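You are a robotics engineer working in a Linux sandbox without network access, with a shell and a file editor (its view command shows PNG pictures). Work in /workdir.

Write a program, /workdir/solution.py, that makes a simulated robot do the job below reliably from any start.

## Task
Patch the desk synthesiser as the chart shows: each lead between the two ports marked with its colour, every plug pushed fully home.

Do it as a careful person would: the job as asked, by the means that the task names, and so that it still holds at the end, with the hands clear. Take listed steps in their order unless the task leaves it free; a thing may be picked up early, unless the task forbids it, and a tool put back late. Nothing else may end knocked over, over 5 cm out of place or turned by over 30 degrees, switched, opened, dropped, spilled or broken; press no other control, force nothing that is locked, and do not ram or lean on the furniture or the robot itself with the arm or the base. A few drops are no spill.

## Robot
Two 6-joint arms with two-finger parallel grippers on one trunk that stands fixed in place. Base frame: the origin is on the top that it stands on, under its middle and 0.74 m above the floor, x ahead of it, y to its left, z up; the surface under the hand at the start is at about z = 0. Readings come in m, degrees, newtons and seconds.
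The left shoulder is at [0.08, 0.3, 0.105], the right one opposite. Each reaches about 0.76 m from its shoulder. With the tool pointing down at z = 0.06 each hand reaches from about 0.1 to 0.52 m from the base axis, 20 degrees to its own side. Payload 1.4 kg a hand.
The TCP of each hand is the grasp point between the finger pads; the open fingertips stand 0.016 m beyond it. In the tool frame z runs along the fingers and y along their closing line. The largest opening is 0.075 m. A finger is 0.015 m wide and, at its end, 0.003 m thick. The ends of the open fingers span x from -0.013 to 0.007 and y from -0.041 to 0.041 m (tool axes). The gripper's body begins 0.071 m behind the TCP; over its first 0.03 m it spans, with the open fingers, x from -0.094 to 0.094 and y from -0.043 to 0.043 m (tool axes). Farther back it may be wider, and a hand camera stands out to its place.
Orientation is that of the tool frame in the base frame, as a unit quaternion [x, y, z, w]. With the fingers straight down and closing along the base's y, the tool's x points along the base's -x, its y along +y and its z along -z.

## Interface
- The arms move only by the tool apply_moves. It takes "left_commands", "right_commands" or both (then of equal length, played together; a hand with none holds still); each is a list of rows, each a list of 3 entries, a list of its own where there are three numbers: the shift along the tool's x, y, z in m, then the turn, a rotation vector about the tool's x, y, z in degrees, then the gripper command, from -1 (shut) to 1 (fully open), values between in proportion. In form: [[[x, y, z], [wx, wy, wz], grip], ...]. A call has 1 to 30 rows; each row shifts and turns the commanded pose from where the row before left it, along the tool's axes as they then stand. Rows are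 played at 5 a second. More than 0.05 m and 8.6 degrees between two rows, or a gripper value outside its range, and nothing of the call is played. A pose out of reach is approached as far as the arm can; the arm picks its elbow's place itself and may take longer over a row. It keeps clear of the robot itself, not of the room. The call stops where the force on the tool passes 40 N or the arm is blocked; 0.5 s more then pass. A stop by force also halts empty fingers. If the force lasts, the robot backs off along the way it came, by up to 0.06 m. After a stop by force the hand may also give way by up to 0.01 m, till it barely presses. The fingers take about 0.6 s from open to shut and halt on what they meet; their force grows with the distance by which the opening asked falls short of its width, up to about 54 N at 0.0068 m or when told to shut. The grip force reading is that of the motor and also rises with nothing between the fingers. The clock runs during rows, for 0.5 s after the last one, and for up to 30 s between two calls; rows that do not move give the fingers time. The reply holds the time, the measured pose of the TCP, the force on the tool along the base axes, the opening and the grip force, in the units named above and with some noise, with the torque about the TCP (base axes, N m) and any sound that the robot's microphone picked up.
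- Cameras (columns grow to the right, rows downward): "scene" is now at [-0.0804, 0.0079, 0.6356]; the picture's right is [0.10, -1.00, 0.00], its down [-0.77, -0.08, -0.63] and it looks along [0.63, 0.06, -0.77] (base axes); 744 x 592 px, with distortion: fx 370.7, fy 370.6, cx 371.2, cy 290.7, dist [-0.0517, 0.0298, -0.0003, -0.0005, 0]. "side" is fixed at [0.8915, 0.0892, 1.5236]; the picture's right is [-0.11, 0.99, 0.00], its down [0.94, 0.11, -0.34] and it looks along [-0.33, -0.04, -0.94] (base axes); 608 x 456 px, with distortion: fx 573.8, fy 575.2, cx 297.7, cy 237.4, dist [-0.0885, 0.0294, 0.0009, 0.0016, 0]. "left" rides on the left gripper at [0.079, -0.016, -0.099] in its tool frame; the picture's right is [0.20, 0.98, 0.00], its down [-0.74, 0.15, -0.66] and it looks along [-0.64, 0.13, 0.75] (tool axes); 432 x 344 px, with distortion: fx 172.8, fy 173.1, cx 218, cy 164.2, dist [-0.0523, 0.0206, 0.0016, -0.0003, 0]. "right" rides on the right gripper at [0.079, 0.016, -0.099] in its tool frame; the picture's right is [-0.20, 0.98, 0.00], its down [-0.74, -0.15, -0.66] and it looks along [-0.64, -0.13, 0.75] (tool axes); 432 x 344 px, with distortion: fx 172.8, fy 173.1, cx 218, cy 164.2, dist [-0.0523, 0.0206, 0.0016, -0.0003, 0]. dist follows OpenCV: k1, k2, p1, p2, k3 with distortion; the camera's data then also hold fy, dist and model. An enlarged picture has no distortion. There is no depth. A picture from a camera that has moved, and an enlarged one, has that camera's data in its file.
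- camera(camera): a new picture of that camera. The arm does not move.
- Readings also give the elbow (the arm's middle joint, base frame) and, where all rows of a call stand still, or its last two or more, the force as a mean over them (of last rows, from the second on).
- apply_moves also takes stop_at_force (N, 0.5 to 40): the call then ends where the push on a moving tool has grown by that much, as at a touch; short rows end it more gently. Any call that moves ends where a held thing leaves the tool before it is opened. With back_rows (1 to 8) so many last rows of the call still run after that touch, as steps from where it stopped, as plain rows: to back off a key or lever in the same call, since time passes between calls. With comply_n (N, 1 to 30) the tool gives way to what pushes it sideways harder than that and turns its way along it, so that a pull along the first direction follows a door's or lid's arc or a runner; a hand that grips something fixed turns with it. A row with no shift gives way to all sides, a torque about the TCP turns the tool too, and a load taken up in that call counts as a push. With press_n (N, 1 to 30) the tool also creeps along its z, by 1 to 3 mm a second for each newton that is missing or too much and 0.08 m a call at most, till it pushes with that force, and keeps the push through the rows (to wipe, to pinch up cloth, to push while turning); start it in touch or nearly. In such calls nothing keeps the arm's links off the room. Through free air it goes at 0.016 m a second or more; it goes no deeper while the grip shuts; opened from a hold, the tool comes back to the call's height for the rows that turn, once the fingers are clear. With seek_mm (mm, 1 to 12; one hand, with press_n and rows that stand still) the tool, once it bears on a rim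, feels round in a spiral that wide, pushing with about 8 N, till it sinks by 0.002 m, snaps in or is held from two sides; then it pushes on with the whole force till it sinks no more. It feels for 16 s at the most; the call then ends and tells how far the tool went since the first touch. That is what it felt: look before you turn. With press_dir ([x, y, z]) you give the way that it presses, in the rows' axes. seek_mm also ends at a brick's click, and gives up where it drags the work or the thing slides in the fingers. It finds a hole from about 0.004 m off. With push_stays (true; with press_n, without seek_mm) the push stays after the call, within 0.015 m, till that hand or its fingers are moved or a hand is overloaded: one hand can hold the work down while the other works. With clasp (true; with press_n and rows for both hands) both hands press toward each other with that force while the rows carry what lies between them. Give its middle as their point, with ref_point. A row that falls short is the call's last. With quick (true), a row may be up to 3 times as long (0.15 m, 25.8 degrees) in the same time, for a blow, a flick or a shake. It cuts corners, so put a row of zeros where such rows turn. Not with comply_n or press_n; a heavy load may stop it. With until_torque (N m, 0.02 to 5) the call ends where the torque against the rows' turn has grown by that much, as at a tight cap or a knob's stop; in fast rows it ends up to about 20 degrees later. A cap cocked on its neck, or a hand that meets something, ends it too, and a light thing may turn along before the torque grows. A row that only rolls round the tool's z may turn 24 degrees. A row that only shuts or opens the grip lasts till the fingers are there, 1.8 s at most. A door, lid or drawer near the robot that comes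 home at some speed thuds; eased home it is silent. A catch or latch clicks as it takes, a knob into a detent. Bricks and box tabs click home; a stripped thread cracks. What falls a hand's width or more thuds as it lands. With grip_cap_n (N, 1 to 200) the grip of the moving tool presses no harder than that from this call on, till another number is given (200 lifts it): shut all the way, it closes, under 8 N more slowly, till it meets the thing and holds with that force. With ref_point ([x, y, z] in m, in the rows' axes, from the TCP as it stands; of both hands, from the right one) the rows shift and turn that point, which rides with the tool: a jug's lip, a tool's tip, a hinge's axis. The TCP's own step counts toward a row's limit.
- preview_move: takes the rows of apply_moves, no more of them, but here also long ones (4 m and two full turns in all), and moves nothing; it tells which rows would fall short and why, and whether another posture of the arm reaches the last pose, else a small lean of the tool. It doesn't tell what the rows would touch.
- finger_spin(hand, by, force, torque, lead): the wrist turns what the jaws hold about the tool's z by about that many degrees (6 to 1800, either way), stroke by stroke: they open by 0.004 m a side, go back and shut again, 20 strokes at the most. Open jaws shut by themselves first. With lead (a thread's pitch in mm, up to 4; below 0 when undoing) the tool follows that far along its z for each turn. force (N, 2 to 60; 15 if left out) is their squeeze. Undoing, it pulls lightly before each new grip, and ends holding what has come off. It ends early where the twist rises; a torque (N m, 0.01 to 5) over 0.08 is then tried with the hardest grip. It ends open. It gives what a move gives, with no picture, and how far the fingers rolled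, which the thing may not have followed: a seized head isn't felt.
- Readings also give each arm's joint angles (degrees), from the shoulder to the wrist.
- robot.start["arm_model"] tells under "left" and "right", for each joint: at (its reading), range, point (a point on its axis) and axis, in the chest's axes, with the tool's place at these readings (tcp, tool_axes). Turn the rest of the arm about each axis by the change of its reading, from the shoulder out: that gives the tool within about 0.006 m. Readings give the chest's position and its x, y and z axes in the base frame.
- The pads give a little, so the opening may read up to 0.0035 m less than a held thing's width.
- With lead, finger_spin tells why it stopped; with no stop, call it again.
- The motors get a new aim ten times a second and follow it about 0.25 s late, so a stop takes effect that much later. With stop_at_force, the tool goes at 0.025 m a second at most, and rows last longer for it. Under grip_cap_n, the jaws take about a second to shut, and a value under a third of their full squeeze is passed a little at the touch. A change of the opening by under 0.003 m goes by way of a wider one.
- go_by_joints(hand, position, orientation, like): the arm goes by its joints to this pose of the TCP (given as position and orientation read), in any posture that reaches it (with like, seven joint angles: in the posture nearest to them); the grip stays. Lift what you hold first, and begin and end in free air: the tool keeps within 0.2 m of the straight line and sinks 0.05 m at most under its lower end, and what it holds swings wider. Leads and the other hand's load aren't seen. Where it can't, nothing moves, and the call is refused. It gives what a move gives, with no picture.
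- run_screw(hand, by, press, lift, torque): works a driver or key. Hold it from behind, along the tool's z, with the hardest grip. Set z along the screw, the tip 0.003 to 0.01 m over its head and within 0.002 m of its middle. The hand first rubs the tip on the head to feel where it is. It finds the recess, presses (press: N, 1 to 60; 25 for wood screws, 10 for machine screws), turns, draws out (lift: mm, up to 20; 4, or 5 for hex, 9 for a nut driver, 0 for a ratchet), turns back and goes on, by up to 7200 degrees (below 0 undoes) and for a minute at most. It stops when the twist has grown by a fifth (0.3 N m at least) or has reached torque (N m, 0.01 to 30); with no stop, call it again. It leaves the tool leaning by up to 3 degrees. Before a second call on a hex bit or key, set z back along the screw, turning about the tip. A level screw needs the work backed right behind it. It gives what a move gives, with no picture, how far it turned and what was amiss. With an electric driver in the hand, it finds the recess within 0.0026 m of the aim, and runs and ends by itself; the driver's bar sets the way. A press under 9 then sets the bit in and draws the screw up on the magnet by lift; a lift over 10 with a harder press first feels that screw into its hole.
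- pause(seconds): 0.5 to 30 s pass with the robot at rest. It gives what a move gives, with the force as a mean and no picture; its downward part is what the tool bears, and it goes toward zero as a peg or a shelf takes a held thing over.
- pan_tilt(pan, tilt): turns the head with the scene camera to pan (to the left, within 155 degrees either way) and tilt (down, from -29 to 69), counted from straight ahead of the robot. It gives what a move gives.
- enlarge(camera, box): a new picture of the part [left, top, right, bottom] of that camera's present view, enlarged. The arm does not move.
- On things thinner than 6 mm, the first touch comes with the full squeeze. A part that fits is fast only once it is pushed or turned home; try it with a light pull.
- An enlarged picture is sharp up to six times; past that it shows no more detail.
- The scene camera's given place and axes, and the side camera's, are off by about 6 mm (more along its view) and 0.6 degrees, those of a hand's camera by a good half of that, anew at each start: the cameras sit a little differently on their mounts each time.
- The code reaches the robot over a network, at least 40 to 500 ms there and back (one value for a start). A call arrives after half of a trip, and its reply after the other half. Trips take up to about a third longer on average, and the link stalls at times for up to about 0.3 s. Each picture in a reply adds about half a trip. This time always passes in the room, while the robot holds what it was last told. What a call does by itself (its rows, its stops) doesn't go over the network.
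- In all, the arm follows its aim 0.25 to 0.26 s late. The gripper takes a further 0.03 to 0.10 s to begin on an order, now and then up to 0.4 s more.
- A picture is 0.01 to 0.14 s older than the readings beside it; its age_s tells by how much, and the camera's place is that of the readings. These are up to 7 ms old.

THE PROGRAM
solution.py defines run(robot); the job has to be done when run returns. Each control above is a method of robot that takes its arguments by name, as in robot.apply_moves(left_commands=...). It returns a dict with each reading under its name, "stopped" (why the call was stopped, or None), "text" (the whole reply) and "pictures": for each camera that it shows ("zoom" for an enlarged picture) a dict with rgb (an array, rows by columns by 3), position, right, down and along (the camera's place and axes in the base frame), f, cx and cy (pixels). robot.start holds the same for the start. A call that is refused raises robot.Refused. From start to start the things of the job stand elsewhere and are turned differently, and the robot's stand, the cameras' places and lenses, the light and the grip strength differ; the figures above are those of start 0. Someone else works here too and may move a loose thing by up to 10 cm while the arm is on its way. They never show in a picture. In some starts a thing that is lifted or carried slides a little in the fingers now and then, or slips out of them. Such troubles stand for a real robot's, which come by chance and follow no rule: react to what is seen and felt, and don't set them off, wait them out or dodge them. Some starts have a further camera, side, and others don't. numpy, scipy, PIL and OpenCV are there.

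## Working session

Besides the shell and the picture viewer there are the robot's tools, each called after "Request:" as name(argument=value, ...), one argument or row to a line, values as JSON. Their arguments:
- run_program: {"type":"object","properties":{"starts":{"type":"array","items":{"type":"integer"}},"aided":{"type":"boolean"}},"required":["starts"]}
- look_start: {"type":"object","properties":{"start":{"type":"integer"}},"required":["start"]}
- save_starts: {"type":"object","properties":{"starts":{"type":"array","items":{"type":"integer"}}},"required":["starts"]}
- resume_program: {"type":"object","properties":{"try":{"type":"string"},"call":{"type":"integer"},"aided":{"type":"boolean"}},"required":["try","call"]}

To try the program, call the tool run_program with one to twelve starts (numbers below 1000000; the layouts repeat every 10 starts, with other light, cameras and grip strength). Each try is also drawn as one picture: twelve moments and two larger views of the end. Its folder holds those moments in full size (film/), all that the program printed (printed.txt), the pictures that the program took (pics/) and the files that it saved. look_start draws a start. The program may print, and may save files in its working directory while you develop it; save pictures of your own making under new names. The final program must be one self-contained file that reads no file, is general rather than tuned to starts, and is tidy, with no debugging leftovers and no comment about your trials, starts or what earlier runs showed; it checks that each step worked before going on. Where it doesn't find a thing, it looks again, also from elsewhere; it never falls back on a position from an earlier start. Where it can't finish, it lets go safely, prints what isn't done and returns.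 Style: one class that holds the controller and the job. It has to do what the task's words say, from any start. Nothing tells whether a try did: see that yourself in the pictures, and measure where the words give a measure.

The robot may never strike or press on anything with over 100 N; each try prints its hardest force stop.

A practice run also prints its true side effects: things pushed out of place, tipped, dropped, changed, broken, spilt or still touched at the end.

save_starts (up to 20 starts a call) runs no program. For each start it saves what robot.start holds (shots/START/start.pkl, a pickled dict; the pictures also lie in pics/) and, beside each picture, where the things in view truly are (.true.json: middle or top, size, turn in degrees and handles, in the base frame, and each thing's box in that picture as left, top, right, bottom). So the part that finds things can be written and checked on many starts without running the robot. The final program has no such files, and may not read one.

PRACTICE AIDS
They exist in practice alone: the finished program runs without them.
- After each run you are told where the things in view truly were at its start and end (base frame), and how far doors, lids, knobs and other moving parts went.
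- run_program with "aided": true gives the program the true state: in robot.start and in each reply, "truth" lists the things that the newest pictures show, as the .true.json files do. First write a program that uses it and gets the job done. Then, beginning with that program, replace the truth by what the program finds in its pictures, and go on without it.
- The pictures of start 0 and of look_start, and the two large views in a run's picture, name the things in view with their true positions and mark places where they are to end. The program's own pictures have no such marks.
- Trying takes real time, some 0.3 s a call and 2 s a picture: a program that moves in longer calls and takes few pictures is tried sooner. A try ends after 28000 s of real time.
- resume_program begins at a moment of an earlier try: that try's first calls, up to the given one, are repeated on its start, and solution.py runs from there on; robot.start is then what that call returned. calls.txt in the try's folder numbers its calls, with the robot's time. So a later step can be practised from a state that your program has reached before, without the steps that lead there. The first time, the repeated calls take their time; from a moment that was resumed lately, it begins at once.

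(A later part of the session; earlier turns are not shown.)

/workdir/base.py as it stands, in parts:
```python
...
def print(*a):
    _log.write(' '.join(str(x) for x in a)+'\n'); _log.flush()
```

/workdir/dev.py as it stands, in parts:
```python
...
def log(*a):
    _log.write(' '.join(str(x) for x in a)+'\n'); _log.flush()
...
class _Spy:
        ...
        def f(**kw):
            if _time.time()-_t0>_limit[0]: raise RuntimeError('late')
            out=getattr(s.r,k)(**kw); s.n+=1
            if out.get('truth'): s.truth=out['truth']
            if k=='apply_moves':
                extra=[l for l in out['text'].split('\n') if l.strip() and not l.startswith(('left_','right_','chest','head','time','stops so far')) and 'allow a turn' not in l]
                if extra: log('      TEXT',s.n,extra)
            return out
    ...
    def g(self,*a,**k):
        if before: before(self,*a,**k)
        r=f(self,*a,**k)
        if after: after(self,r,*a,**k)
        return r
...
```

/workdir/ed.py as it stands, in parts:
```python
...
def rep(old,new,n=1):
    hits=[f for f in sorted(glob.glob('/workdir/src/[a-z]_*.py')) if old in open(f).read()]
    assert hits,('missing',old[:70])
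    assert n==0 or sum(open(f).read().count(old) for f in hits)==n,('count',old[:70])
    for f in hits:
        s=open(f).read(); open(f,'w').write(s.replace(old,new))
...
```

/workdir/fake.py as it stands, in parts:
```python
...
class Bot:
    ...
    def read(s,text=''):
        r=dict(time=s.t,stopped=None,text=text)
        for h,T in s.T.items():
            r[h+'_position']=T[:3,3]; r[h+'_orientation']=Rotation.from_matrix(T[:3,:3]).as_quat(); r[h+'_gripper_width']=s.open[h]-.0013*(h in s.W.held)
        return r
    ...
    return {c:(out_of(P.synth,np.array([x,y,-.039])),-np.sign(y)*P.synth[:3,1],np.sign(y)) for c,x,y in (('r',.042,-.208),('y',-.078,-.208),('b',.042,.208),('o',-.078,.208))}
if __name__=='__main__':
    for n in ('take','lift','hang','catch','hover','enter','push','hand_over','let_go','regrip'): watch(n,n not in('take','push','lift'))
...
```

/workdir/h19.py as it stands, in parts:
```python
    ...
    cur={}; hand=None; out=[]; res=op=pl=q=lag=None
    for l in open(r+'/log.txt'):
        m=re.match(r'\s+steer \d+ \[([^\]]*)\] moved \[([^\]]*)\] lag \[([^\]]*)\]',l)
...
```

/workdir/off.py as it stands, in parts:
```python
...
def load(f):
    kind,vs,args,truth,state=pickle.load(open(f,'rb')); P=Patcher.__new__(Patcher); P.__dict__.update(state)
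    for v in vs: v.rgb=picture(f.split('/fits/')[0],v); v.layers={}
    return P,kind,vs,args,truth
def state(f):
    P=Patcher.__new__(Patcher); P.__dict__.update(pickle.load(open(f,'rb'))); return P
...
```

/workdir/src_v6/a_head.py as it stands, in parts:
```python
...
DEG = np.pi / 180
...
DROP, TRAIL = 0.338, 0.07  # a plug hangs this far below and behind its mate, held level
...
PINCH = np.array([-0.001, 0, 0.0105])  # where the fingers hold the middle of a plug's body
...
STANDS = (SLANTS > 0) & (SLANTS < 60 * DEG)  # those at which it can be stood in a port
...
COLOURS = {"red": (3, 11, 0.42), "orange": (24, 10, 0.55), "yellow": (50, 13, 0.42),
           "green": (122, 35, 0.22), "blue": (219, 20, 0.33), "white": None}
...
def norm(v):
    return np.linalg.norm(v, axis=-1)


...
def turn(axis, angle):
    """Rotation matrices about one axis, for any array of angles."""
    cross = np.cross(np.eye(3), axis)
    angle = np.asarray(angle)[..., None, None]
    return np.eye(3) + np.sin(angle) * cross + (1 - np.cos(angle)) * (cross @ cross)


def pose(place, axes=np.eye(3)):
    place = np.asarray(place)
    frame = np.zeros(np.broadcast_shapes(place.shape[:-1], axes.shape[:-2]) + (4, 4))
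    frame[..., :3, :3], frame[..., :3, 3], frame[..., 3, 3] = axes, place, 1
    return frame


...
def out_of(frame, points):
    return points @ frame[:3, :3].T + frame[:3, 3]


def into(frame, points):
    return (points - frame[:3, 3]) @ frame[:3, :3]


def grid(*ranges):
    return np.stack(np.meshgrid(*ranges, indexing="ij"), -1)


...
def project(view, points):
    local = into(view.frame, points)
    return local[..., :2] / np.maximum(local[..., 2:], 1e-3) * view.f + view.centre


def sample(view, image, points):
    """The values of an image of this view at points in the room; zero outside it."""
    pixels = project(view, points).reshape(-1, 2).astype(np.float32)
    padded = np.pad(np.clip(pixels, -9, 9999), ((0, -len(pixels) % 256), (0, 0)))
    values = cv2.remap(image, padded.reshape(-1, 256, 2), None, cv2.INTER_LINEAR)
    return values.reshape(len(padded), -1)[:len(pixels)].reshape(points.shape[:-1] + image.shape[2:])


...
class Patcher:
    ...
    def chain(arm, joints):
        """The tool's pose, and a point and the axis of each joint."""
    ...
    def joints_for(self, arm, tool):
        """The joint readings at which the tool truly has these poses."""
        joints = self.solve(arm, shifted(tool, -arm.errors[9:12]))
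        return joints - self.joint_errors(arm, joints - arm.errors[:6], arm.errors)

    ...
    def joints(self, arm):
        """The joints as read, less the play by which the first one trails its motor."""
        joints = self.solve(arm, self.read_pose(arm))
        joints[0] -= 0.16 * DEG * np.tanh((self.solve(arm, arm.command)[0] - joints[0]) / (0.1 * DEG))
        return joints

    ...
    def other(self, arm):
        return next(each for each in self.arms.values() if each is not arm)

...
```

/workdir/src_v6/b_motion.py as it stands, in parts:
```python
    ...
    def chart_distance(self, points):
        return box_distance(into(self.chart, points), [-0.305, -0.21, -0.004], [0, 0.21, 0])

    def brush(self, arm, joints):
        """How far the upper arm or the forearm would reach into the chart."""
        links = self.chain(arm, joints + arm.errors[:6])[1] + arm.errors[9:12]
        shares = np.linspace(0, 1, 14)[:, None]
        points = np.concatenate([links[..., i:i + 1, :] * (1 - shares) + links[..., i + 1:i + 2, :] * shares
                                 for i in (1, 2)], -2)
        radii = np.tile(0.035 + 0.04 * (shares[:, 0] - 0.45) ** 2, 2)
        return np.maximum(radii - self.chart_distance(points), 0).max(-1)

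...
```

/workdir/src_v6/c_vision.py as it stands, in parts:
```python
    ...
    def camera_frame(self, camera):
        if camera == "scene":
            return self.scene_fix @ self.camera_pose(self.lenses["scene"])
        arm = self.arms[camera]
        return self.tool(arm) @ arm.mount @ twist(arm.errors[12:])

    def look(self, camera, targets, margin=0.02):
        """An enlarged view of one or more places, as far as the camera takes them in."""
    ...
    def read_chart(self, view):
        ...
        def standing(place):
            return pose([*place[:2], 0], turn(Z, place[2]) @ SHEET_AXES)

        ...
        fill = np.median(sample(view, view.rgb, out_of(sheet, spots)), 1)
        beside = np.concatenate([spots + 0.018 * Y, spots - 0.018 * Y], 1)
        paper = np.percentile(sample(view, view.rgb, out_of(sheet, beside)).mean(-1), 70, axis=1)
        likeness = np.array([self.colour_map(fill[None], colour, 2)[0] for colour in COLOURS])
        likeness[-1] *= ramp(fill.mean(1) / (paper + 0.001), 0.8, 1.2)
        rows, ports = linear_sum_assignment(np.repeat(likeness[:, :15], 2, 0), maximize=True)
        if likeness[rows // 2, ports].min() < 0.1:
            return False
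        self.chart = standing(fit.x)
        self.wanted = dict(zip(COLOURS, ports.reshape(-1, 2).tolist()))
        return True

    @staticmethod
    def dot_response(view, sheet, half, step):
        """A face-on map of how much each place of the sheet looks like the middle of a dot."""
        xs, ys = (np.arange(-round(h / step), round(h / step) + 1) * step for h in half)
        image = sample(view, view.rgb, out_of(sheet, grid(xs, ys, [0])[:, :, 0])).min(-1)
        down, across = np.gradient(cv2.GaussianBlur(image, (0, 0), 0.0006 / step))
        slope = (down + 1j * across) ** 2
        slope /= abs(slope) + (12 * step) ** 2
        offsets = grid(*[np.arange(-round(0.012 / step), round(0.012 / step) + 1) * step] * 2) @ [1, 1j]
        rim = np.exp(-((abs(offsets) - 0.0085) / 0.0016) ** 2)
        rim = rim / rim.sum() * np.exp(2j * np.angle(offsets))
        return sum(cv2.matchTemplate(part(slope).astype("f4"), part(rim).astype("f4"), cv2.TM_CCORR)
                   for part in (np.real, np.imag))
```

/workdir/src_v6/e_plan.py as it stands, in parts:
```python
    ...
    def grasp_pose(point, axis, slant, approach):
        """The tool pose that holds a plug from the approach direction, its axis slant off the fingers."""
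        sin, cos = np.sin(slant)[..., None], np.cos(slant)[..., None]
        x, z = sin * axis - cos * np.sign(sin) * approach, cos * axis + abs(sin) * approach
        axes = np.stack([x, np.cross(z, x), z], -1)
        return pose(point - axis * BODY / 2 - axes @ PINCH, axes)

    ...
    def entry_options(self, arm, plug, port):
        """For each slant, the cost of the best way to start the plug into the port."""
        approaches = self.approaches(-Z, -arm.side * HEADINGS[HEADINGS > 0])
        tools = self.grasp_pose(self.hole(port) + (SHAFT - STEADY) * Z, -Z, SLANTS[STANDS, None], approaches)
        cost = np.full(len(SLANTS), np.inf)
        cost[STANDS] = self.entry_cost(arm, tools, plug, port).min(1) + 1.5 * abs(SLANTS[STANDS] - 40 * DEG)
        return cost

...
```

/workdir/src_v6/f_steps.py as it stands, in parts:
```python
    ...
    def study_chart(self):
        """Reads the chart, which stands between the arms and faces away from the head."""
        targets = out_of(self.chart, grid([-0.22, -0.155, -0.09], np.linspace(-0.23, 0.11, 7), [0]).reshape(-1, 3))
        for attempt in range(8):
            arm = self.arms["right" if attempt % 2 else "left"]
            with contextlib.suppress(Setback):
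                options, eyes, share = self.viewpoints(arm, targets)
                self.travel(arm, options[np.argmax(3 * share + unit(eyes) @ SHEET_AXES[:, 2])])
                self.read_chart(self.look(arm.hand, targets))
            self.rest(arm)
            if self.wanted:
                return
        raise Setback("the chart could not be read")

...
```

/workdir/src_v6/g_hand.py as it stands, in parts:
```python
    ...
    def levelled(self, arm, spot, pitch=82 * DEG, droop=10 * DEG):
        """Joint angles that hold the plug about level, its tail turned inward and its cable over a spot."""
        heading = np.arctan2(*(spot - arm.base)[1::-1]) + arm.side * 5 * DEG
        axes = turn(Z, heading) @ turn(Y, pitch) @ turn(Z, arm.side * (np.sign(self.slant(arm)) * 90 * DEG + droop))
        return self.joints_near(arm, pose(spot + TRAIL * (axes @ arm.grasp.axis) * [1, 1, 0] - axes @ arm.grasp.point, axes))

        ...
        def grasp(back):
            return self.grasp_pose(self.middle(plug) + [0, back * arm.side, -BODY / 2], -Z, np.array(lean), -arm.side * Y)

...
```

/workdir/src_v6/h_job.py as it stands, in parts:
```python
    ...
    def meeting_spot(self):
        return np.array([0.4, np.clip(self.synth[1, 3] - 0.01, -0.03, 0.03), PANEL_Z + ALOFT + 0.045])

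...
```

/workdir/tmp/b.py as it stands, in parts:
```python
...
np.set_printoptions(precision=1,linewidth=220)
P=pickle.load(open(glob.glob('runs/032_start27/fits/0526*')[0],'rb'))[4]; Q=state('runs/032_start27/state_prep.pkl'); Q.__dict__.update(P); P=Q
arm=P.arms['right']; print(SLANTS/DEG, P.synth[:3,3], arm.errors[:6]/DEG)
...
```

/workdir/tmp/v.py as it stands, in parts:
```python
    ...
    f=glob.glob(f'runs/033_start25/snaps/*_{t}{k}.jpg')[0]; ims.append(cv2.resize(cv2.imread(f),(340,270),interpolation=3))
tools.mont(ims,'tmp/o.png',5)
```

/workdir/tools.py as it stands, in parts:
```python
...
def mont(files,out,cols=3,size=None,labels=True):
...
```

```bash
cd /workdir && ls runs/035_start41/pics | head -8; cat > h18.py <<'E'
from off import *
ims=[]
for s in (41,31,45,35,38,40,33,36):
    r=f'runs/035_start{s}'; P=state(r+'/state_prep.pkl'); L=P.lenses['scene']
    K=np.array([[L['f'],0,L['cx']],[0,L.get('fy',L['f']),L['cy']],[0,0,1]])
    K2=K.copy(); K2[:2]*=2; K2[:2,2]+=.5; K2[1,1]=K2[0,0]
    m=cv2.initUndistortRectifyMap(K,np.array(L.get('dist',[0]*5),float),None,K2,(1488,1184),cv2.CV_32FC1)
    im=cv2.remap(L['rgb'][...,::-1],*m,2).copy()
    v=SimpleNamespace(frame=P.camera_frame('scene'),f=K2[0,0],centre=K2[:2,2])
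    for p in project(v,out_of(P.chart,np.array([[0,-.21,0],[0,.21,0],[-.305,-.21,0],[-.305,.21,0]]))): cv2.circle(im,tuple(p.round().astype(int)),3,(255,0,255),1)
    mean=sum(a.errors[9:12] for a in P.arms.values())/2
    for a in P.arms.values():
        for e,c in((a.errors[9:12],(0,255,0)),(mean,(0,255,255))):
            cv2.circle(im,tuple(project(v,a.base*[1,1,0.2]+e).round().astype(int)),3,c,1)
    im=im[620:960,200:1300]; cv2.putText(im,str(s),(2,20),0,.7,(0,255,255)); ims.append(cv2.resize(im,None,fx=.75,fy=.75,interpolation=3))
tools.mont(ims,'tmp/o.png',2)
E
python3 h18.py
```

```text
000_left.json
000_left.png
000_right.json
000_right.png
000_scene.json
000_scene.png
000_side.json
000_side.png
```

View /workdir/tmp/o.png

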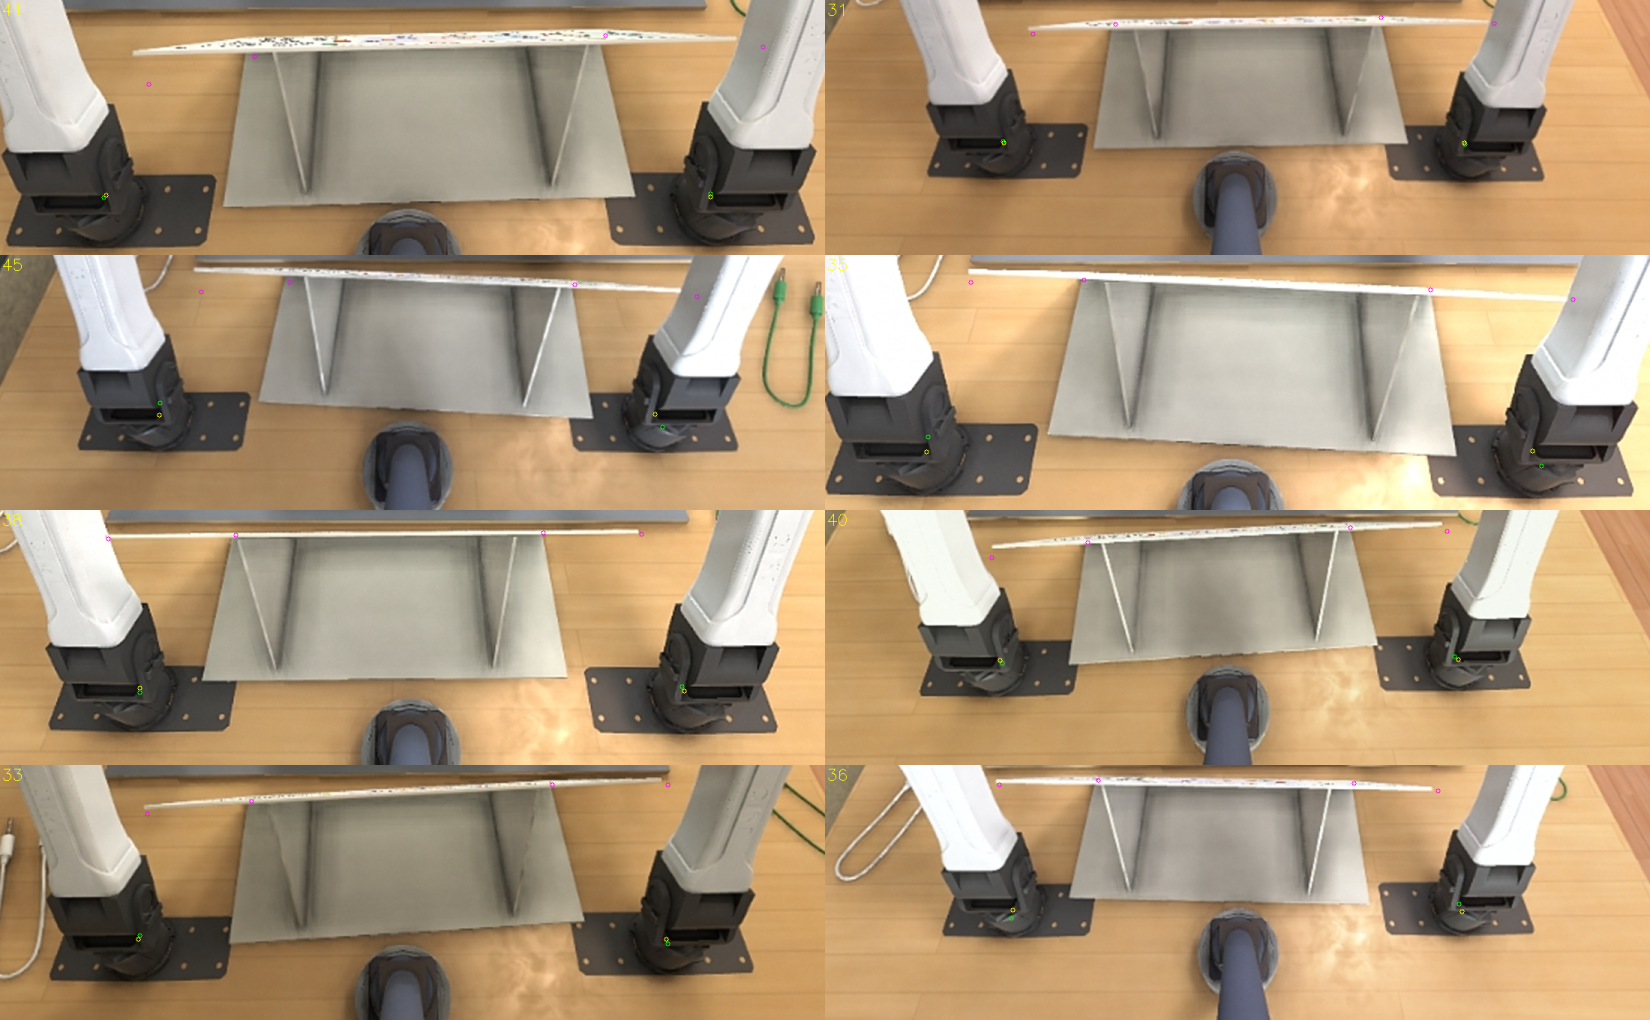

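```bash
cd /workdir && cat ed.py && cat > p1.py <<'E'
from ed import *
rep('''        self.chart = standing(fit.x)
        self.wanted = dict(zip(COLOURS, ports.reshape(-1, 2).tolist()))
        return True
''','''        self.chart = standing(fit.x)
        self.wanted = dict(zip(COLOURS, ports.reshape(-1, 2).tolist()))
        return True

    def trace_chart(self):
        """Corrects the chart's place by the bright ends of its top edge, which the upper arms pass closely."""
        along = np.linspace(0.16, 0.26, 20)
        edge = grid([-0.3], np.r_[along, -along], [-0.002]).reshape(-1, 3)
        view = self.look("scene", out_of(self.chart, edge), 0.04)
        tries = grid(*[np.arange(-20, 21) * 0.0015] * 2, np.arange(-8, 9) * 0.5 * DEG).reshape(-1, 3)
        sheets = pose(self.chart[:3, 3] + tries * [1, 1, 0], turn(Z, tries[:, 2]) @ self.chart[:3, :3])
        points = edge @ np.swapaxes(sheets[:, :3, :3], 1, 2) + sheets[:, None, :3, 3]
        before, on, behind = (sample(view, view.rgb, points + x * X).min(-1) for x in (-0.008, 0, 0.008))
        scores = np.maximum(on - np.maximum(before, behind), 0) @ np.sign(0.21 - abs(edge[:, 1]))
        self.chart = sheets[np.argmax(scores - 10 * norm(tries * [1, 1, 0.2]))]
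''')
rep('''            if self.wanted:
                return
''','''            if self.wanted:
                return self.trace_chart()
''')
E
python3 p1.py; cat > h18.py <<'E'
from off import *
import re
def traced(P):
    L=P.lenses['scene']
    K=np.array([[L['f'],0,L['cx']],[0,L.get('fy',L['f']),L['cy']],[0,0,1]])
    K2=K.copy(); K2[:2]*=2; K2[:2,2]+=.5; K2[1,1]=K2[0,0]
    m=cv2.initUndistortRectifyMap(K,np.array(L.get('dist',[0]*5),float),None,K2,(1488,1184),cv2.CV_32FC1)
    im=cv2.remap(L['rgb'][...,::-1],*m,2).copy()
    v=SimpleNamespace(frame=P.camera_frame('scene'),f=K2[0,0],centre=K2[:2,2],rgb=im[...,::-1].astype('f4')/255)
    P.look=lambda *a: v; P.trace_chart(); del P.look
    return im,v
def gap(P,arm,joints):
    mean=sum(a.errors[9:12] for a in P.arms.values())/2
    links = P.chain(arm, joints + arm.errors[:6])[1] + mean
    s=np.linspace(0,1,40)[:,None]; p=links[1]*(1-s)+links[2]*s
    d=P.chart_distance(p); k=d.argmin()
    c=out_of(P.chart,np.clip(into(P.chart,p[k]),[-0.305, -0.21, -0.004], [0, 0.21, 0]))
    R=turn(Z,joints[0])@turn(Y,joints[1])
    return d[k],s[k,0],(c-p[k])@R
if __name__=='__main__':
  ims=[]
  for r in sorted(glob.glob('runs/03[25]_start*'),key=lambda r:r[-1]):
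    P=state(r+'/state_prep.pkl'); was=P.chart; t=time.time(); im,v=traced(P)
    mean=sum(a.errors[9:12] for a in P.arms.values())/2
    print(r[-2:],((P.chart[:3,3]-mean)[:2]*1000).round(),'%.1f'%(-P.chart[0,1]/DEG),'change',((P.chart-was)[:2,3]*1000).round(),'%.1f'%((was-P.chart)[0,1]/DEG),'%.1fs'%(time.time()-t))
    L=open(r+'/log.txt').read()
    lean={int(m[1]):m[2] for m in re.finditer(r'TEXT (\d+) .*upper arm leant on something, up to (\d+)',L)}
    for m in re.finditer(r'travel (\d+) (\w+) \[([^\]]*)\]',L):
        q=np.array(m[3].split(),float)*DEG; arm=P.arms[m[2]]; g=gap(P,arm,q)
        if g[0]<0.042 or int(m[1]) in lean: print('        #%s %s q %s d %.0f s %.2f loc %s lean %s'%(m[1],m[2],(q[:3]/DEG).round(),g[0]*1000,g[1],(g[2]*1000).round(),lean.get(int(m[1]))))
    for p in project(v,out_of(P.chart,np.array([[-.3,.21,-.002],[-.3,-.21,-.002]]))):
        x,y=p.round().astype(int); cv2.circle(im,(x,y),2,(255,0,255),1); c=im[y-30:y+30,x-50:x+50].copy(); cv2.putText(c,r[-2:],(2,12),0,.4,(0,0,0)); ims.append(c)
  tools.mont(ims,'tmp/o.png',10)
E
python3 h18.py
```

```text
import re,glob
def rep(old,new,n=1):
    hits=[f for f in sorted(glob.glob('/workdir/src/[a-z]_*.py')) if old in open(f).read()]
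    assert hits,('missing',old[:70])
    assert n==0 or sum(open(f).read().count(old) for f in hits)==n,('count',old[:70])
    for f in hits:
        s=open(f).read(); open(f,'w').write(s.replace(old,new))
def meth(name,new):
    """replace a whole method"""
    for f in sorted(glob.glob('/workdir/src/[a-z]_*.py')):
        s=open(f).read()
        m=re.search(r'(    @staticmethod\n)?    def '+name+r'\(.*?(?=^    (def|@|#) ?|^def |\Z)',s,re.S|re.M)
        if m and (m.start()==0 or s[m.start()-1]=='\n'):
            open(f,'w').write(s[:m.start()]+(new.strip('\n')+'\n\n' if new.strip() else '')+s[m.end():]); return
    raise Exception('no '+name)
20 [267.  21.] 3.3 change [8. 6.] -1.0 0.8s
        #159 left q [-32.  25.  37.] d 37 s 0.56 loc [ 13. -35.  -1.] lean None
40 [268.  19.] 3.2 change [12.  5.] -0.5 0.6s
        #186 left q [-39.  20.  43.] d 36 s 0.62 loc [ 18. -31.   2.] lean None
30 [267.  18.] 2.3 change [5. 6.] 0.0 0.6s
        #180 left q [-30.  23.  42.] d 39 s 0.59 loc [ 12. -37.  -2.] lean None
21 [257. -14.] 1.4 change [11.  8.] -1.0 0.6s
        #733 left q [-44.  32.  33.] d 40 s 0.59 loc [ 18. -36.   1.] lean None
41 [256. -19.] 1.4 change [18.  9.] -2.5 0.6s
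        #34 right q [17. 35. 75.] d 42 s 0.49 loc [ 6. 41. -1.] lean None
31 [258. -18.] 1.0 change [8. 6.] -0.5 0.7s
        #561 left q [-57.  30.  28.] d 22 s 0.67 loc [ 13. -18.   1.] lean 4
        #910 left q [-57.  30.  29.] d 22 s 0.67 loc [ 13. -18.   1.] lean None
22 [261.  18.] -0.5 change [6. 5.] 0.0 0.6s
        #885 right q [48. 32. 26.] d 33 s 0.64 loc [15. 29. -0.] lean None
32 [263.   8.] -1.1 change [ 6. -3.] -0.5 0.5s
23 [268.   5.] 3.0 change [6. 5.] 0.0 0.6s
        #395 right q [  0. -12.  82.] d 116 s 0.54 loc [76. 87.  3.] lean 13
        #994 left q [-47.  25.  35.] d 29 s 0.64 loc [ 14. -25.  -1.] lean None
33 [270.  -2.] 3.1 change [ 9. -1.] -0.5 0.6s
        #1097 left q [-48.  23.  39.] d 38 s 0.67 loc [ 20. -32.   1.] lean None
24 [274.  26.] 0.3 change [11. 10.] -1.5 0.6s
        #724 right q [  0. -12.  82.] d 137 s 0.56 loc [ 73. 116.  -2.] lean 6
34 [275.  22.] -0.3 change [3. 5.] 0.0 0.6s
        #326 left q [-18.  35.  30.] d 36 s 0.54 loc [  7. -35.   2.] lean None
        #731 left q [-18.  32.  35.] d 37 s 0.56 loc [  6. -37.  -1.] lean None
35 [267. -29.] -3.3 change [8. 3.] -1.5 0.6s
        #172 left q [-47.  25.  35.] d 37 s 0.72 loc [ 27. -25.  -1.] lean None
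45 [267. -35.] -3.1 change [17.  2.] -2.5 0.6s
        #32 right q [17. 25. 62.] d 40 s 0.49 loc [10. 39.  2.] lean None
        #164 left q [-53.  30.  31.] d 23 s 0.74 loc [ 15. -17.  -2.] lean 24
25 [268. -25.] -2.4 change [11.  9.] -1.0 0.6s
        #235 left q [-40.  37.  28.] d 33 s 0.64 loc [ 12. -31.   0.] lean None
26 [274.  27.] -0.7 change [9. 8.] -1.0 0.6s
36 [274.  26.] -0.8 change [6. 8.] 0.0 0.6s
        #1605 left q [-30.  14.  65.] d 36 s 0.64 loc [ 26. -24.  -2.] lean None
        #1612 left q [-21.  33.  48.] d 30 s 0.56 loc [  5. -29.  -2.] lean None
37 [266.  14.] -0.2 change [ 5. -1.] 0.0 0.7s
27 [266.  17.] -0.8 change [6. 3.] -0.5 0.6s
28 [272.  33.] 1.0 change [11. 12.] -2.0 0.6s
        #17 left q [-15.  24.  67.] d 39 s 0.56 loc [  7. -38.  -0.] lean None
38 [273.  28.] 0.6 change [ 5. -2.] 0.0 0.6s
        #389 right q [53. 28. 31.] d 32 s 0.72 loc [25. 20.  3.] lean 18
29 [256.  18.] 2.6 change [12.  8.] -1.5 0.6s
        #165 left q [-33.  24.  39.] d 38 s 0.51 loc [ 16. -35.   2.] lean None
```

View /workdir/tmp/o.png

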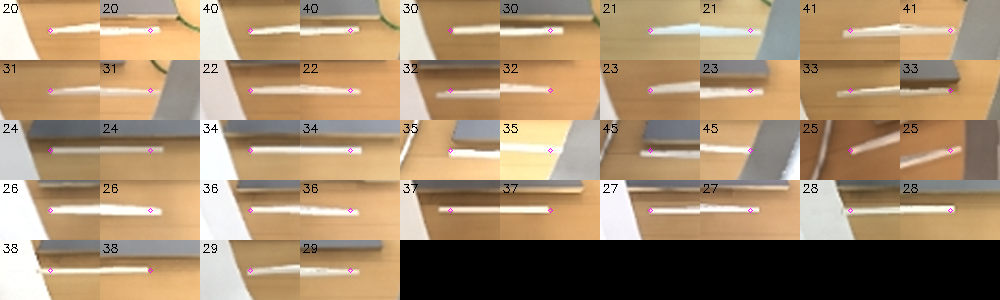

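```bash
cd /workdir && cat > p1.py <<'E'
from ed import *
rep('grid([-0.3], np.r_[along, -along], [-0.002])','grid([-0.307], np.r_[along, -along], [-0.002])')
rep('[-0.305, -0.21, -0.004]','[-0.307, -0.21, -0.004]')
rep('''        links = self.chain(arm, joints + arm.errors[:6])[1] + arm.errors[9:12]
''','''        links = self.chain(arm, joints + arm.errors[:6])[1] + (arm.errors + self.other(arm).errors)[9:12] / 2
''')
E
python3 p1.py; sed -i 's/-\.3,/-.307,/g; s/-0.305/-0.307/' h18.py; python3 h18.py | grep -v "lean None"; cat > h20.py <<'E'
from h18 import *
for s in ('035_start41','035_start38','035_start45','035_start30'):
    fs=sorted(glob.glob(f'runs/{s}/state_[0-9]*.pkl'),key=lambda f:int(f.split('_')[-1][:-4]))
    P=state(fs[4]); traced(P); print(s,P.meeting_spot())
    for arm in P.arms.values():
        row=[]
        for x in (.4,.38,.36):
            for sl in (48,58):
                arm.grasp.axis=np.array([np.sin(sl*DEG),0,np.cos(sl*DEG)]); arm.grasp.point=PINCH+.014*arm.grasp.axis
                spot=P.meeting_spot()+DROP*Z; spot[0]=x
                b=P.brush; P.brush=lambda a,j: 0*j[...,0]; q=P.levelled(arm,spot); del P.brush
                row.append('%.0f(%.0f)'%(gap(P,arm,q)[0]*1000,P.brush(arm,q)*1000))
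            spot=spot-DROP*Z
            q=P.joints_for(arm,P.grasp_pose(spot,-Z,np.array(58*DEG),-arm.side*Y)); row.append(str((q/DEG).round())+' %.0f'%(gap(P,arm,q)[0]*1000))
        print(' ',arm.hand,*row)
E
python3 h20.py
```

```text
20 [267.  19.] 3.3 change [8. 5.] -1.0 0.7s
40 [268.  16.] 3.2 change [12.  2.] -0.5 0.6s
30 [267.  15.] 2.3 change [5. 3.] 0.0 0.6s
21 [257. -17.] 1.4 change [11.  5.] -1.0 0.5s
41 [257. -24.] 1.4 change [19.  5.] -2.5 0.6s
31 [258. -21.] 1.0 change [8. 3.] -0.5 0.6s
        #561 left q [-57.  30.  28.] d 25 s 0.69 loc [ 12. -22.  -2.] lean 4
22 [261.  15.] -0.5 change [6. 1.] 0.0 0.6s
32 [263.  11.] -1.1 change [6. 0.] -0.5 0.6s
23 [268.   2.] 3.0 change [6. 1.] 0.0 0.6s
        #395 right q [  0. -12.  82.] d 113 s 0.56 loc [76. 84. -2.] lean 13
33 [270.   1.] 3.1 change [9. 1.] -0.5 0.6s
24 [274.  22.] 0.3 change [11.  6.] -1.5 0.6s
        #724 right q [  0. -12.  82.] d 133 s 0.56 loc [ 72. 111.   0.] lean 6
34 [275.  19.] -0.3 change [3. 2.] 0.0 0.5s
35 [267. -30.] -3.3 change [8. 2.] -1.5 0.5s
45 [267. -30.] -3.1 change [17.  6.] -2.5 0.5s
        #164 left q [-53.  30.  31.] d 18 s 0.74 loc [ 10. -15.  -3.] lean 24
25 [268. -29.] -2.4 change [11.  4.] -1.0 0.6s
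26 [274.  24.] -0.7 change [9. 5.] -1.0 0.5s
36 [274.  21.] -1.3 change [6. 3.] -0.5 0.5s
37 [266.  17.] -0.2 change [5. 1.] 0.0 0.5s
27 [266.  14.] -0.8 change [6. 0.] -0.5 0.5s
28 [272.  33.] 1.0 change [11. 12.] -2.0 0.6s
38 [273.  31.] 0.6 change [5. 2.] 0.0 0.5s
        #389 right q [53. 28. 31.] d 34 s 0.74 loc [25. 22. -1.] lean 18
29 [256.  16.] 2.6 change [12.  6.] -1.5 0.5s
035_start41 [0.4    0.0224 0.25  ]
  left 96(0) 101(0) [-25.  15.  52.  77. -50.  53.] 92 103(0) 108(0) [-26.  10.  58.  74. -49.  51.] 96 110(0) 115(0) [-28.   6.  64.  72. -48.  50.] 100
  right 25(11) 31(5) [ 31.  19.  48.  71.  46. -41.] 27 34(2) 41(0) [ 33.  14.  55.  68.  45. -40.] 31 44(0) 49(0) [ 35.  10.  60.  66.  43. -38.] 38
035_start38 [0.4    0.0052 0.25  ]
  left 40(0) 46(0) [-25.  19.  47.  79. -52.  50.] 30 50(0) 55(0) [-26.  14.  54.  76. -51.  48.] 35 59(0) 64(0) [-28.  10.  60.  73. -50.  46.] 42
  right 88(0) 94(0) [ 28.  18.  49.  73.  49. -42.] 84 97(0) 103(0) [ 30.  14.  55.  70.  48. -40.] 91 106(0) 111(0) [ 31.   9.  61.  68.  47. -38.] 98
035_start45 [ 0.4  -0.03  0.25]
  left 71(0) 78(0) [-32.  17.  50.  66. -46.  41.] 72 81(0) 88(0) [-34.  13.  57.  63. -44.  40.] 79 90(0) 96(0) [-36.   8.  62.  61. -43.  38.] 88
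  right 44(0) 49(0) [ 23.  20.  46.  85.  52. -55.] 41 52(0) 57(0) [ 24.  15.  53.  81.  51. -53.] 44 60(0) 65(0) [ 25.  10.  59.  79.  50. -51.] 47
035_start30 [0.4   0.016 0.25 ]
  left 62(0) 67(0) [-25.  15.  53.  77. -52.  43.] 56 71(0) 75(0) [-27.  10.  59.  74. -51.  42.] 60 78(0) 83(0) [-28.   6.  65.  72. -50.  40.] 67
  right 73(0) 79(0) [ 29.  16.  51.  74.  49. -44.] 65 82(0) 88(0) [ 30.  12.  58.  71.  48. -42.] 72 91(0) 96(0) [ 32.   7.  63.  68.  47. -40.] 80
```

```bash
cd /workdir && cat > h20.py <<'E'
from h18 import *
import sys
for s in ('035_start30','035_start41','035_start32','035_start33','035_start34','035_start45','035_start36','035_start37','035_start38','032_start29'):
    P=state(f'runs/{s}/state_prep.pkl'); traced(P); print(s)
    for arm in P.arms.values():
        row=[]
        for x in (.39,.375):
            for sl in (48,):
                ax=np.array([np.sin(sl*DEG),0,np.cos(sl*DEG)]); arm.grasp=SimpleNamespace(axis=ax,point=PINCH+.014*ax)
                spot=P.meeting_spot()+DROP*Z; spot[0]=x; spot[1]=P.chart[1,3]
                b=P.brush; P.brush=lambda a,j: 0*j[...,0]; q=P.levelled(arm,spot); del P.brush
                row.append('%.0f'%(gap(P,arm,q)[0]*1000))
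            spot=spot-DROP*Z
            q=P.joints_for(arm,P.grasp_pose(spot,-Z,np.array(58*DEG),-arm.side*Y)); row.append('%.0f |'%(gap(P,arm,q)[0]*1000))
        plug=P.plugs[0]
        for port in sorted(sorted(w)[arm.side>0] for w in P.wanted.values()):
            plug.goal=port; c=P.entry_options(arm,plug,port)[STANDS]
            row.append('%d:%s'%(port,''.join('x' if np.isinf(v) else str(min(int(v),9)) for v in c)))
        print(' ',arm.hand[0],*row)
E
python3 h20.py > tmp/a.txt; cat > p1.py <<'E'
from ed import *
rep('0.035 + 0.04 * (shares[:, 0] - 0.45) ** 2','0.036 + 0.08 * (shares[:, 0] - 0.45) ** 2')
E
python3 p1.py; python3 h20.py > tmp/b.txt; paste tmp/a.txt <(cut -d'|' -f3 tmp/b.txt)
```

```text
035_start30	035_start30
  l 68 58 | 74 63 | 3:xx0111 6:000111 9:000000 12:000000 13:000000 14:000000	 3:xx1111 6:000111 9:000000 12:000000 13:000000 14:000000
  r 75 68 | 82 73 | 1:000000 2:000000 5:000000 7:00013x 8:x0013x 10:xxx13x	 1:000000 2:000000 5:000000 7:10013x 8:x0013x 10:xxx33x
035_start41	035_start41
  l 80 83 | 85 86 | 3:000111 6:000011 9:000000 12:000000 13:000000 14:000000	 3:000111 6:000011 9:000000 12:000000 13:000000 14:000000
  r 52 39 | 59 43 | 1:400000 2:x00000 5:xxxxx2 7:xxxxxx 8:xxxxxx 10:xxxxxx	 1:x00000 2:x00000 5:xxxxxx 7:xxxxxx 8:xxxxxx 10:xxxxxx
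035_start32	035_start32
  l 54 47 | 61 50 | 3:xxx111 6:400111 9:000000 12:000000 13:000000 14:000000	 3:xxx411 6:x00111 9:000000 12:000000 13:000000 14:000000
  r 67 70 | 73 72 | 1:000000 2:000000 5:000000 7:00023x 8:20023x 10:x1023x	 1:000000 2:000000 5:000000 7:00023x 8:20023x 10:xx023x
035_start33	035_start33
  l 70 68 | 76 71 | 3:000111 6:000011 9:000000 12:000000 13:000000 14:000000	 3:000111 6:000011 9:000000 12:000000 13:000000 14:000000
  r 61 49 | 68 54 | 1:000000 2:000000 5:300000 7:xxx33x 8:xxx43x 10:xxxxxx	 1:000000 2:000000 5:x00000 7:xxxx5x 8:xxxx5x 10:xxxxxx
035_start34	035_start34
  l 58 42 | 65 46 | 3:xxx311 6:x00111 9:000000 12:000000 13:000000 14:000000	 3:xxxx31 6:x00111 9:000000 12:000000 13:000000 14:000000
  r 74 73 | 82 78 | 1:000000 2:000000 5:000000 7:00023x 8:20023x 10:x0023x	 1:000000 2:000000 5:000000 7:00023x 8:20023x 10:x2023x
035_start45	035_start45
  l 76 75 | 83 81 | 3:xxxxxx 6:x00112 9:000000 12:000000 13:000000 14:000000	 3:xxxxxx 6:xx0112 9:000000 12:000000 13:000000 14:000000
  r 48 42 | 54 45 | 1:000000 2:000000 5:000000 7:00023x 8:x0023x 10:xx423x	 1:000000 2:000000 5:000000 7:00023x 8:x0023x 10:xxx33x
035_start36	035_start36
  l 55 37 | 62 41 | 3:xxxxx5 6:x40111 9:000000 12:000000 13:000000 14:000000	 3:xxxxxx 6:xx0111 9:000000 12:000000 13:000000 14:000000
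  r 82 80 | 89 85 | 1:000000 2:000000 5:000000 7:00013x 8:20013x 10:x0013x	 1:000000 2:000000 5:000000 7:00013x 8:20013x 10:x0013x
035_start37	035_start37
  l 64 51 | 71 56 | 3:xx5111 6:200111 9:000000 12:000000 13:000000 14:000000	 3:xxx211 6:x00111 9:000000 12:000000 13:000000 14:000000
  r 75 74 | 81 78 | 1:000000 2:000000 5:100000 7:00023x 8:30023x 10:x2023x	 1:000000 2:000000 5:100000 7:00023x 8:30023x 10:xx023x
035_start38	035_start38
  l 54 36 | 61 41 | 3:xxxxxx 6:xx0111 9:000000 12:000000 13:000000 14:000000	 3:xxxxxx 6:xx0111 9:000000 12:000000 13:000000 14:000000
  r 81 81 | 89 86 | 1:000000 2:000000 5:000000 7:00023x 8:20023x 10:x0023x	 1:000000 2:000000 5:000000 7:00023x 8:20023x 10:x0023x
032_start29	032_start29
  l 62 57 | 68 60 | 3:x10111 6:000011 9:000000 12:000000 13:000000 14:000000	 3:xx0111 6:000011 9:000000 12:000000 13:000000 14:000000
  r 75 71 | 81 76 | 1:000000 2:000000 5:000000 7:00013x 8:20013x 10:xx013x	 1:000000 2:000000 5:000000 7:00013x 8:20013x 10:xx113x
```

```bash
cd /workdir && cat > h21.py <<'E'
from h18 import *
rows=[]
for r in sorted(glob.glob('runs/03[0-5]_start*')):
    if not os.path.exists(r+'/state_prep.pkl'): continue
    try: P=state(r+'/state_prep.pkl'); traced(P)
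    except Exception as e: print(r,e); continue
    L=open(r+'/log.txt').read()
    lean={(int(m[1]),m[2]):int(m[3]) for m in re.finditer(r'TEXT (\d+) .*the (\w+) upper arm leant on something, up to (\d+)',L)}
    for f in sorted(glob.glob(r+'/fits/*.pkl')):
        kind,vs,args,truth,st=pickle.load(open(f,'rb')); n=vs[0].n
        for a,T,o in vs[0].hands:
            arm=P.arms[a.hand]; q=P.joints_for(arm,T); g=gap(P,arm,q)
            if g[0]<0.039: rows.append((g[0],r[5:8]+r[14:],n,a.hand[0],(q[:3]/DEG).round(),g[1],(g[2][:2]*[1000,-1000*arm.side]).round(),[lean.get((k,a.hand),0) for k in range(n-2,n+4)]))
    print(r[5:8]+r[14:],[(k[0],k[1][0],v) for k,v in lean.items()][:14]) if lean else 0
seen=set()
for x in sorted(rows,key=lambda x:x[0]):
    k=(x[1],x[3],tuple((x[4]/3).round()))
    if k in seen: continue
    seen.add(k); print('%.0f'%(x[0]*1000),*x[1:5],'%.2f'%x[5],x[6],x[7] if any(x[7]) else '')
E
python3 h21.py
```

```text
03223 [(395, 'r', 13)]
03224 [(720, 'r', 12), (722, 'r', 11), (724, 'r', 6)]
03531 [(561, 'l', 4)]
03538 [(389, 'r', 18), (390, 'r', 18), (396, 'r', 7), (397, 'r', 6), (398, 'r', 6), (399, 'r', 6), (400, 'r', 6), (401, 'r', 6), (403, 'r', 11), (405, 'r', 13), (409, 'r', 14), (899, 'r', 16), (901, 'r', 13)]
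03545 [(164, 'l', 24), (165, 'l', 22), (168, 'l', 7)]
8 03545 178 l [-53.  36.  32.] 0.69 [4. 6.] 
20 03228 292 l [-31.  22.  48.] 0.62 [ 7. 19.] 
22 03226 296 l [-27.  33.  28.] 0.56 [ 6. 21.] 
22 03531 579 l [-53.  37.  28.] 0.62 [11. 18.] 
22 03545 356 l [-46.  37.  51.] 0.69 [ 7. 20.] 
23 03545 348 l [-48.  34.  27.] 0.69 [10. 20.] 
24 03545 353 l [-46.  36.  49.] 0.69 [ 8. 22.] 
24 03535 351 l [-46.  35.  50.] 0.69 [ 9. 22.] 
24 03228 778 l [-22.  34.  26.] 0.51 [ 7. 23.] 
25 03541 294 r [31. 21. 40.] 0.59 [ 8. 24.] 
25 03225 248 l [-42.  43.  31.] 0.64 [ 8. 24.] 
25 03535 346 l [-47.  32.  30.] 0.72 [10. 24.] 
25 03531 927 l [-54.  32.  46.] 0.67 [12. 23.] 
27 03226 300 l [-25.  30.  32.] 0.56 [ 8. 25.] 
27 03226 306 l [-25.  30.  31.] 0.56 [ 8. 25.] 
28 03535 355 l [-45.  33.  61.] 0.69 [11. 25.] 
28 03541 301 r [32. 17. 49.] 0.64 [ 9. 26.] 
28 03226 326 l [-33.  17.  58.] 0.64 [17. 23.] 
28 03221 391 r [30. 27. 33.] 0.56 [ 8. 27.] 
29 03220 172 l [-35.  30.  38.] 0.54 [11. 27.] 
29 03229 180 l [-37.  31.  38.] 0.51 [10. 27.] 
29 03541 79 r [28. 21. 44.] 0.59 [ 8. 28.] 
29 03228 256 l [-23.  22.  44.] 0.59 [ 9. 28.] 
30 03541 305 r [32. 15. 53.] 0.64 [13. 27.] 
30 03538 261 l [-24.  21.  46.] 0.62 [ 8. 29.] 
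30 03536 633 l [-33.  17.  57.] 0.64 [20. 23.] 
31 03224 264 l [-30.  20.  51.] 0.67 [10. 29.] 
31 03221 398 r [30. 23. 41.] 0.59 [ 9. 29.] 
31 03226 911 l [-27.  21.  45.] 0.64 [10. 29.] 
31 03228 573 l [-20.  25.  38.] 0.56 [ 8. 30.] 
31 03538 924 l [-21.  25.  49.] 0.56 [ 8. 30.] 
31 03531 288 r [31. 20. 43.] 0.62 [10. 30.] 
31 03228 578 l [-23.  19.  51.] 0.62 [ 9. 30.] 
31 03221 151 r [25. 34. 23.] 0.51 [ 7. 31.] 
31 03538 622 l [-19.  31.  37.] 0.54 [ 6. 31.] 
32 03538 909 l [-20.  28.  28.] 0.56 [ 5. 31.] 
32 03538 915 l [-19.  28.  29.] 0.56 [ 5. 31.] 
32 03538 580 l [-19.  30.  38.] 0.54 [ 6. 31.] 
32 03531 685 r [40. 13. 32.] 0.64 [23. 22.] 
32 03538 484 l [-21.  24.  39.] 0.59 [ 6. 32.] 
32 03538 929 l [-24.  19.  53.] 0.64 [ 8. 31.] 
32 03538 1111 l [-17.  33.  31.] 0.51 [ 7. 32.] 
33 03533 983 r [29. 33. 31.] 0.62 [ 8. 31.] 
33 03530 194 l [-34.  28.  43.] 0.56 [12. 30.] 
33 03228 444 l [-20.  23.  41.] 0.59 [ 7. 32.] 
33 03226 313 l [-23.  25.  40.] 0.59 [ 9. 32.] 
33 03226 1051 l [-39.  13.  32.] 0.64 [31. 13.] 
33 03221 406 r [31. 19. 47.] 0.62 [10. 32.] 
33 03226 629 l [-23.  24.  46.] 0.62 [ 8. 32.] 
33 03535 743 l [-44.  31.  25.] 0.69 [14. 30.] 
34 03538 488 l [-21.  21.  45.] 0.62 [ 7. 33.] 
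34 03222 276 l [-33.  21.  50.] 0.62 [13. 31.] 
34 03533 441 r [26. 40. 47.] 0.59 [ 6. 33.] 
34 03531 755 r [23. 32. 61.] 0.51 [ 7. 33.] 
34 03531 292 r [32. 16. 50.] 0.64 [13. 32.] 
34 03536 1614 l [-20.  33.  46.] 0.56 [ 6. 34.] 
34 03223 837 r [32. 28. 67.] 0.64 [11. 32.] 
34 03227 272 l [-31.  19.  52.] 0.67 [10. 33.] 
34 03223 827 r [31. 31. 34.] 0.62 [11. 33.] 
34 03531 82 r [28. 20. 45.] 0.59 [11. 33.] 
35 03221 601 r [32. 16. 26.] 0.64 [12. 32.] 
35 03224 791 l [-20.  35.  28.] 0.54 [ 7. 34.] 
35 03531 750 r [22. 33. 57.] 0.51 [ 7. 34.] 
35 03537 234 l [-32.  18.  53.] 0.64 [14. 32.] 
35 03223 832 r [31. 28. 67.] 0.64 [11. 34.] 
35 03223 849 r [31. 28. 71.] 0.64 [11. 34.] 
35 03531 819 r [27. 20. 47.] 0.59 [11. 33.] 
35 03221 1407 r [33. 15. 29.] 0.64 [14. 32.] 
35 03226 480 l [-20.  29.  33.] 0.56 [ 8. 34.] 
35 03226 624 l [-21.  26.  37.] 0.59 [ 8. 35.] 
36 03533 1219 r [30. 26. 41.] 0.67 [ 9. 34.] 
36 03226 476 l [-20.  28.  33.] 0.56 [ 8. 35.] 
36 03221 77 r [26. 24. 42.] 0.56 [10. 34.] 
36 03533 438 r [25. 40. 46.] 0.59 [ 6. 35.] 
36 03531 1032 r [27. 19. 48.] 0.59 [13. 33.] 
36 03536 267 r [42. 38. 42.] 0.64 [13. 33.] 
36 03536 297 l [-22.  24.  42.] 0.62 [ 8. 35.] 
36 03533 1183 r [30. 26. 40.] 0.67 [10. 35.] 
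36 03226 620 l [-21.  26.  38.] 0.59 [ 8. 35.] 
36 03536 1030 l [-24.  20.  52.] 0.64 [11. 34.] 
36 03540 200 l [-41.  21.  53.] 0.62 [19. 31.] 
36 03531 299 r [32. 14. 55.] 0.64 [18. 31.] 
36 03538 814 l [-22.  16.  60.] 0.64 [12. 35.] 
37 03223 476 r [30. 29. 67.] 0.64 [ 9. 35.] 
37 03228 927 l [-41.   9.  36.] 0.64 [35. 11.] 
37 03223 501 r [30. 29. 71.] 0.64 [ 9. 35.] 
37 03538 809 l [-19.  20.  49.] 0.62 [ 8. 36.] 
37 03221 750 l [-42.  40.  30.] 0.56 [14. 34.] 
37 03223 480 r [30. 29. 69.] 0.64 [10. 36.] 
37 03532 304 l [-32.  20.  49.] 0.64 [13. 35.] 
37 03228 341 l [-44.   9. 106.] 0.64 [36.  6.] 
37 03538 805 l [-19.  20.  50.] 0.62 [ 8. 36.] 
37 03531 1037 r [35. 12. 65.] 0.64 [24. 28.] 
37 03228 714 l [-40.   9.  36.] 0.64 [35. 12.] 
37 03226 321 l [-21.  24.  41.] 0.62 [ 7. 36.] 
37 03226 343 l [-43.  11. 105.] 0.64 [37.  7.] 
37 03223 471 r [28. 33. 33.] 0.62 [ 8. 36.] 
37 03545 708 l [-43.  29.  61.] 0.72 [14. 35.] 
38 03223 195 l [-38.  30.  37.] 0.59 [14. 35.] 
38 03536 857 l [-21.  23.  45.] 0.62 [ 9. 37.] 
38 03545 705 l [-43.  28.  57.] 0.72 [15. 35.] 
38 03536 1025 l [-22.  20.  46.] 0.64 [10. 37.] 
38 03222 711 l [-24.  31.  30.] 0.54 [ 8. 37.] 
38 03536 1607 l [-29.  14.  63.] 0.64 [27. 27.] 
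39 03228 272 l [-40.   8.  38.] 0.64 [37. 12.] 
39 03228 300 l [-43.   8. 102.] 0.64 [38.  8.] 
```

```bash
cd /workdir && ls runs/035_start45/film; cat > h22.py <<'E'
import cv2,glob,tools,numpy as np
ims=[]
for r in ('035_start45','035_start38','032_start28','032_start26'):
    fs=sorted(glob.glob(f'runs/{r}/film/*'))
    a,b=(cv2.imread(f) for f in (fs[1],fs[11])); print(a.shape,fs[1],fs[11])
    h,w=a.shape[:2]
    for im in(a,b): ims.append(cv2.resize(im[int(h*.45):int(h*.85)],(744,237)))
tools.mont(ims,'tmp/o.png',2)
E
python3 h22.py
```

```text
00_0s.png
01_49s.png
02_100s.png
03_174s.png
04_240s.png
05_376s.png
06_520s.png
07_754s.png
08_884s.png
09_1088s.png
10_1270s.png
11_1532s.png
(400, 640, 3) runs/035_start45/film/01_49s.png runs/035_start45/film/11_1532s.png
(400, 640, 3) runs/035_start38/film/01_53s.png runs/035_start38/film/11_1947s.png
(400, 640, 3) runs/032_start28/film/01_55s.png runs/032_start28/film/11_1724s.png
(400, 640, 3) runs/032_start26/film/01_36s.png runs/032_start26/film/11_1516s.png
```

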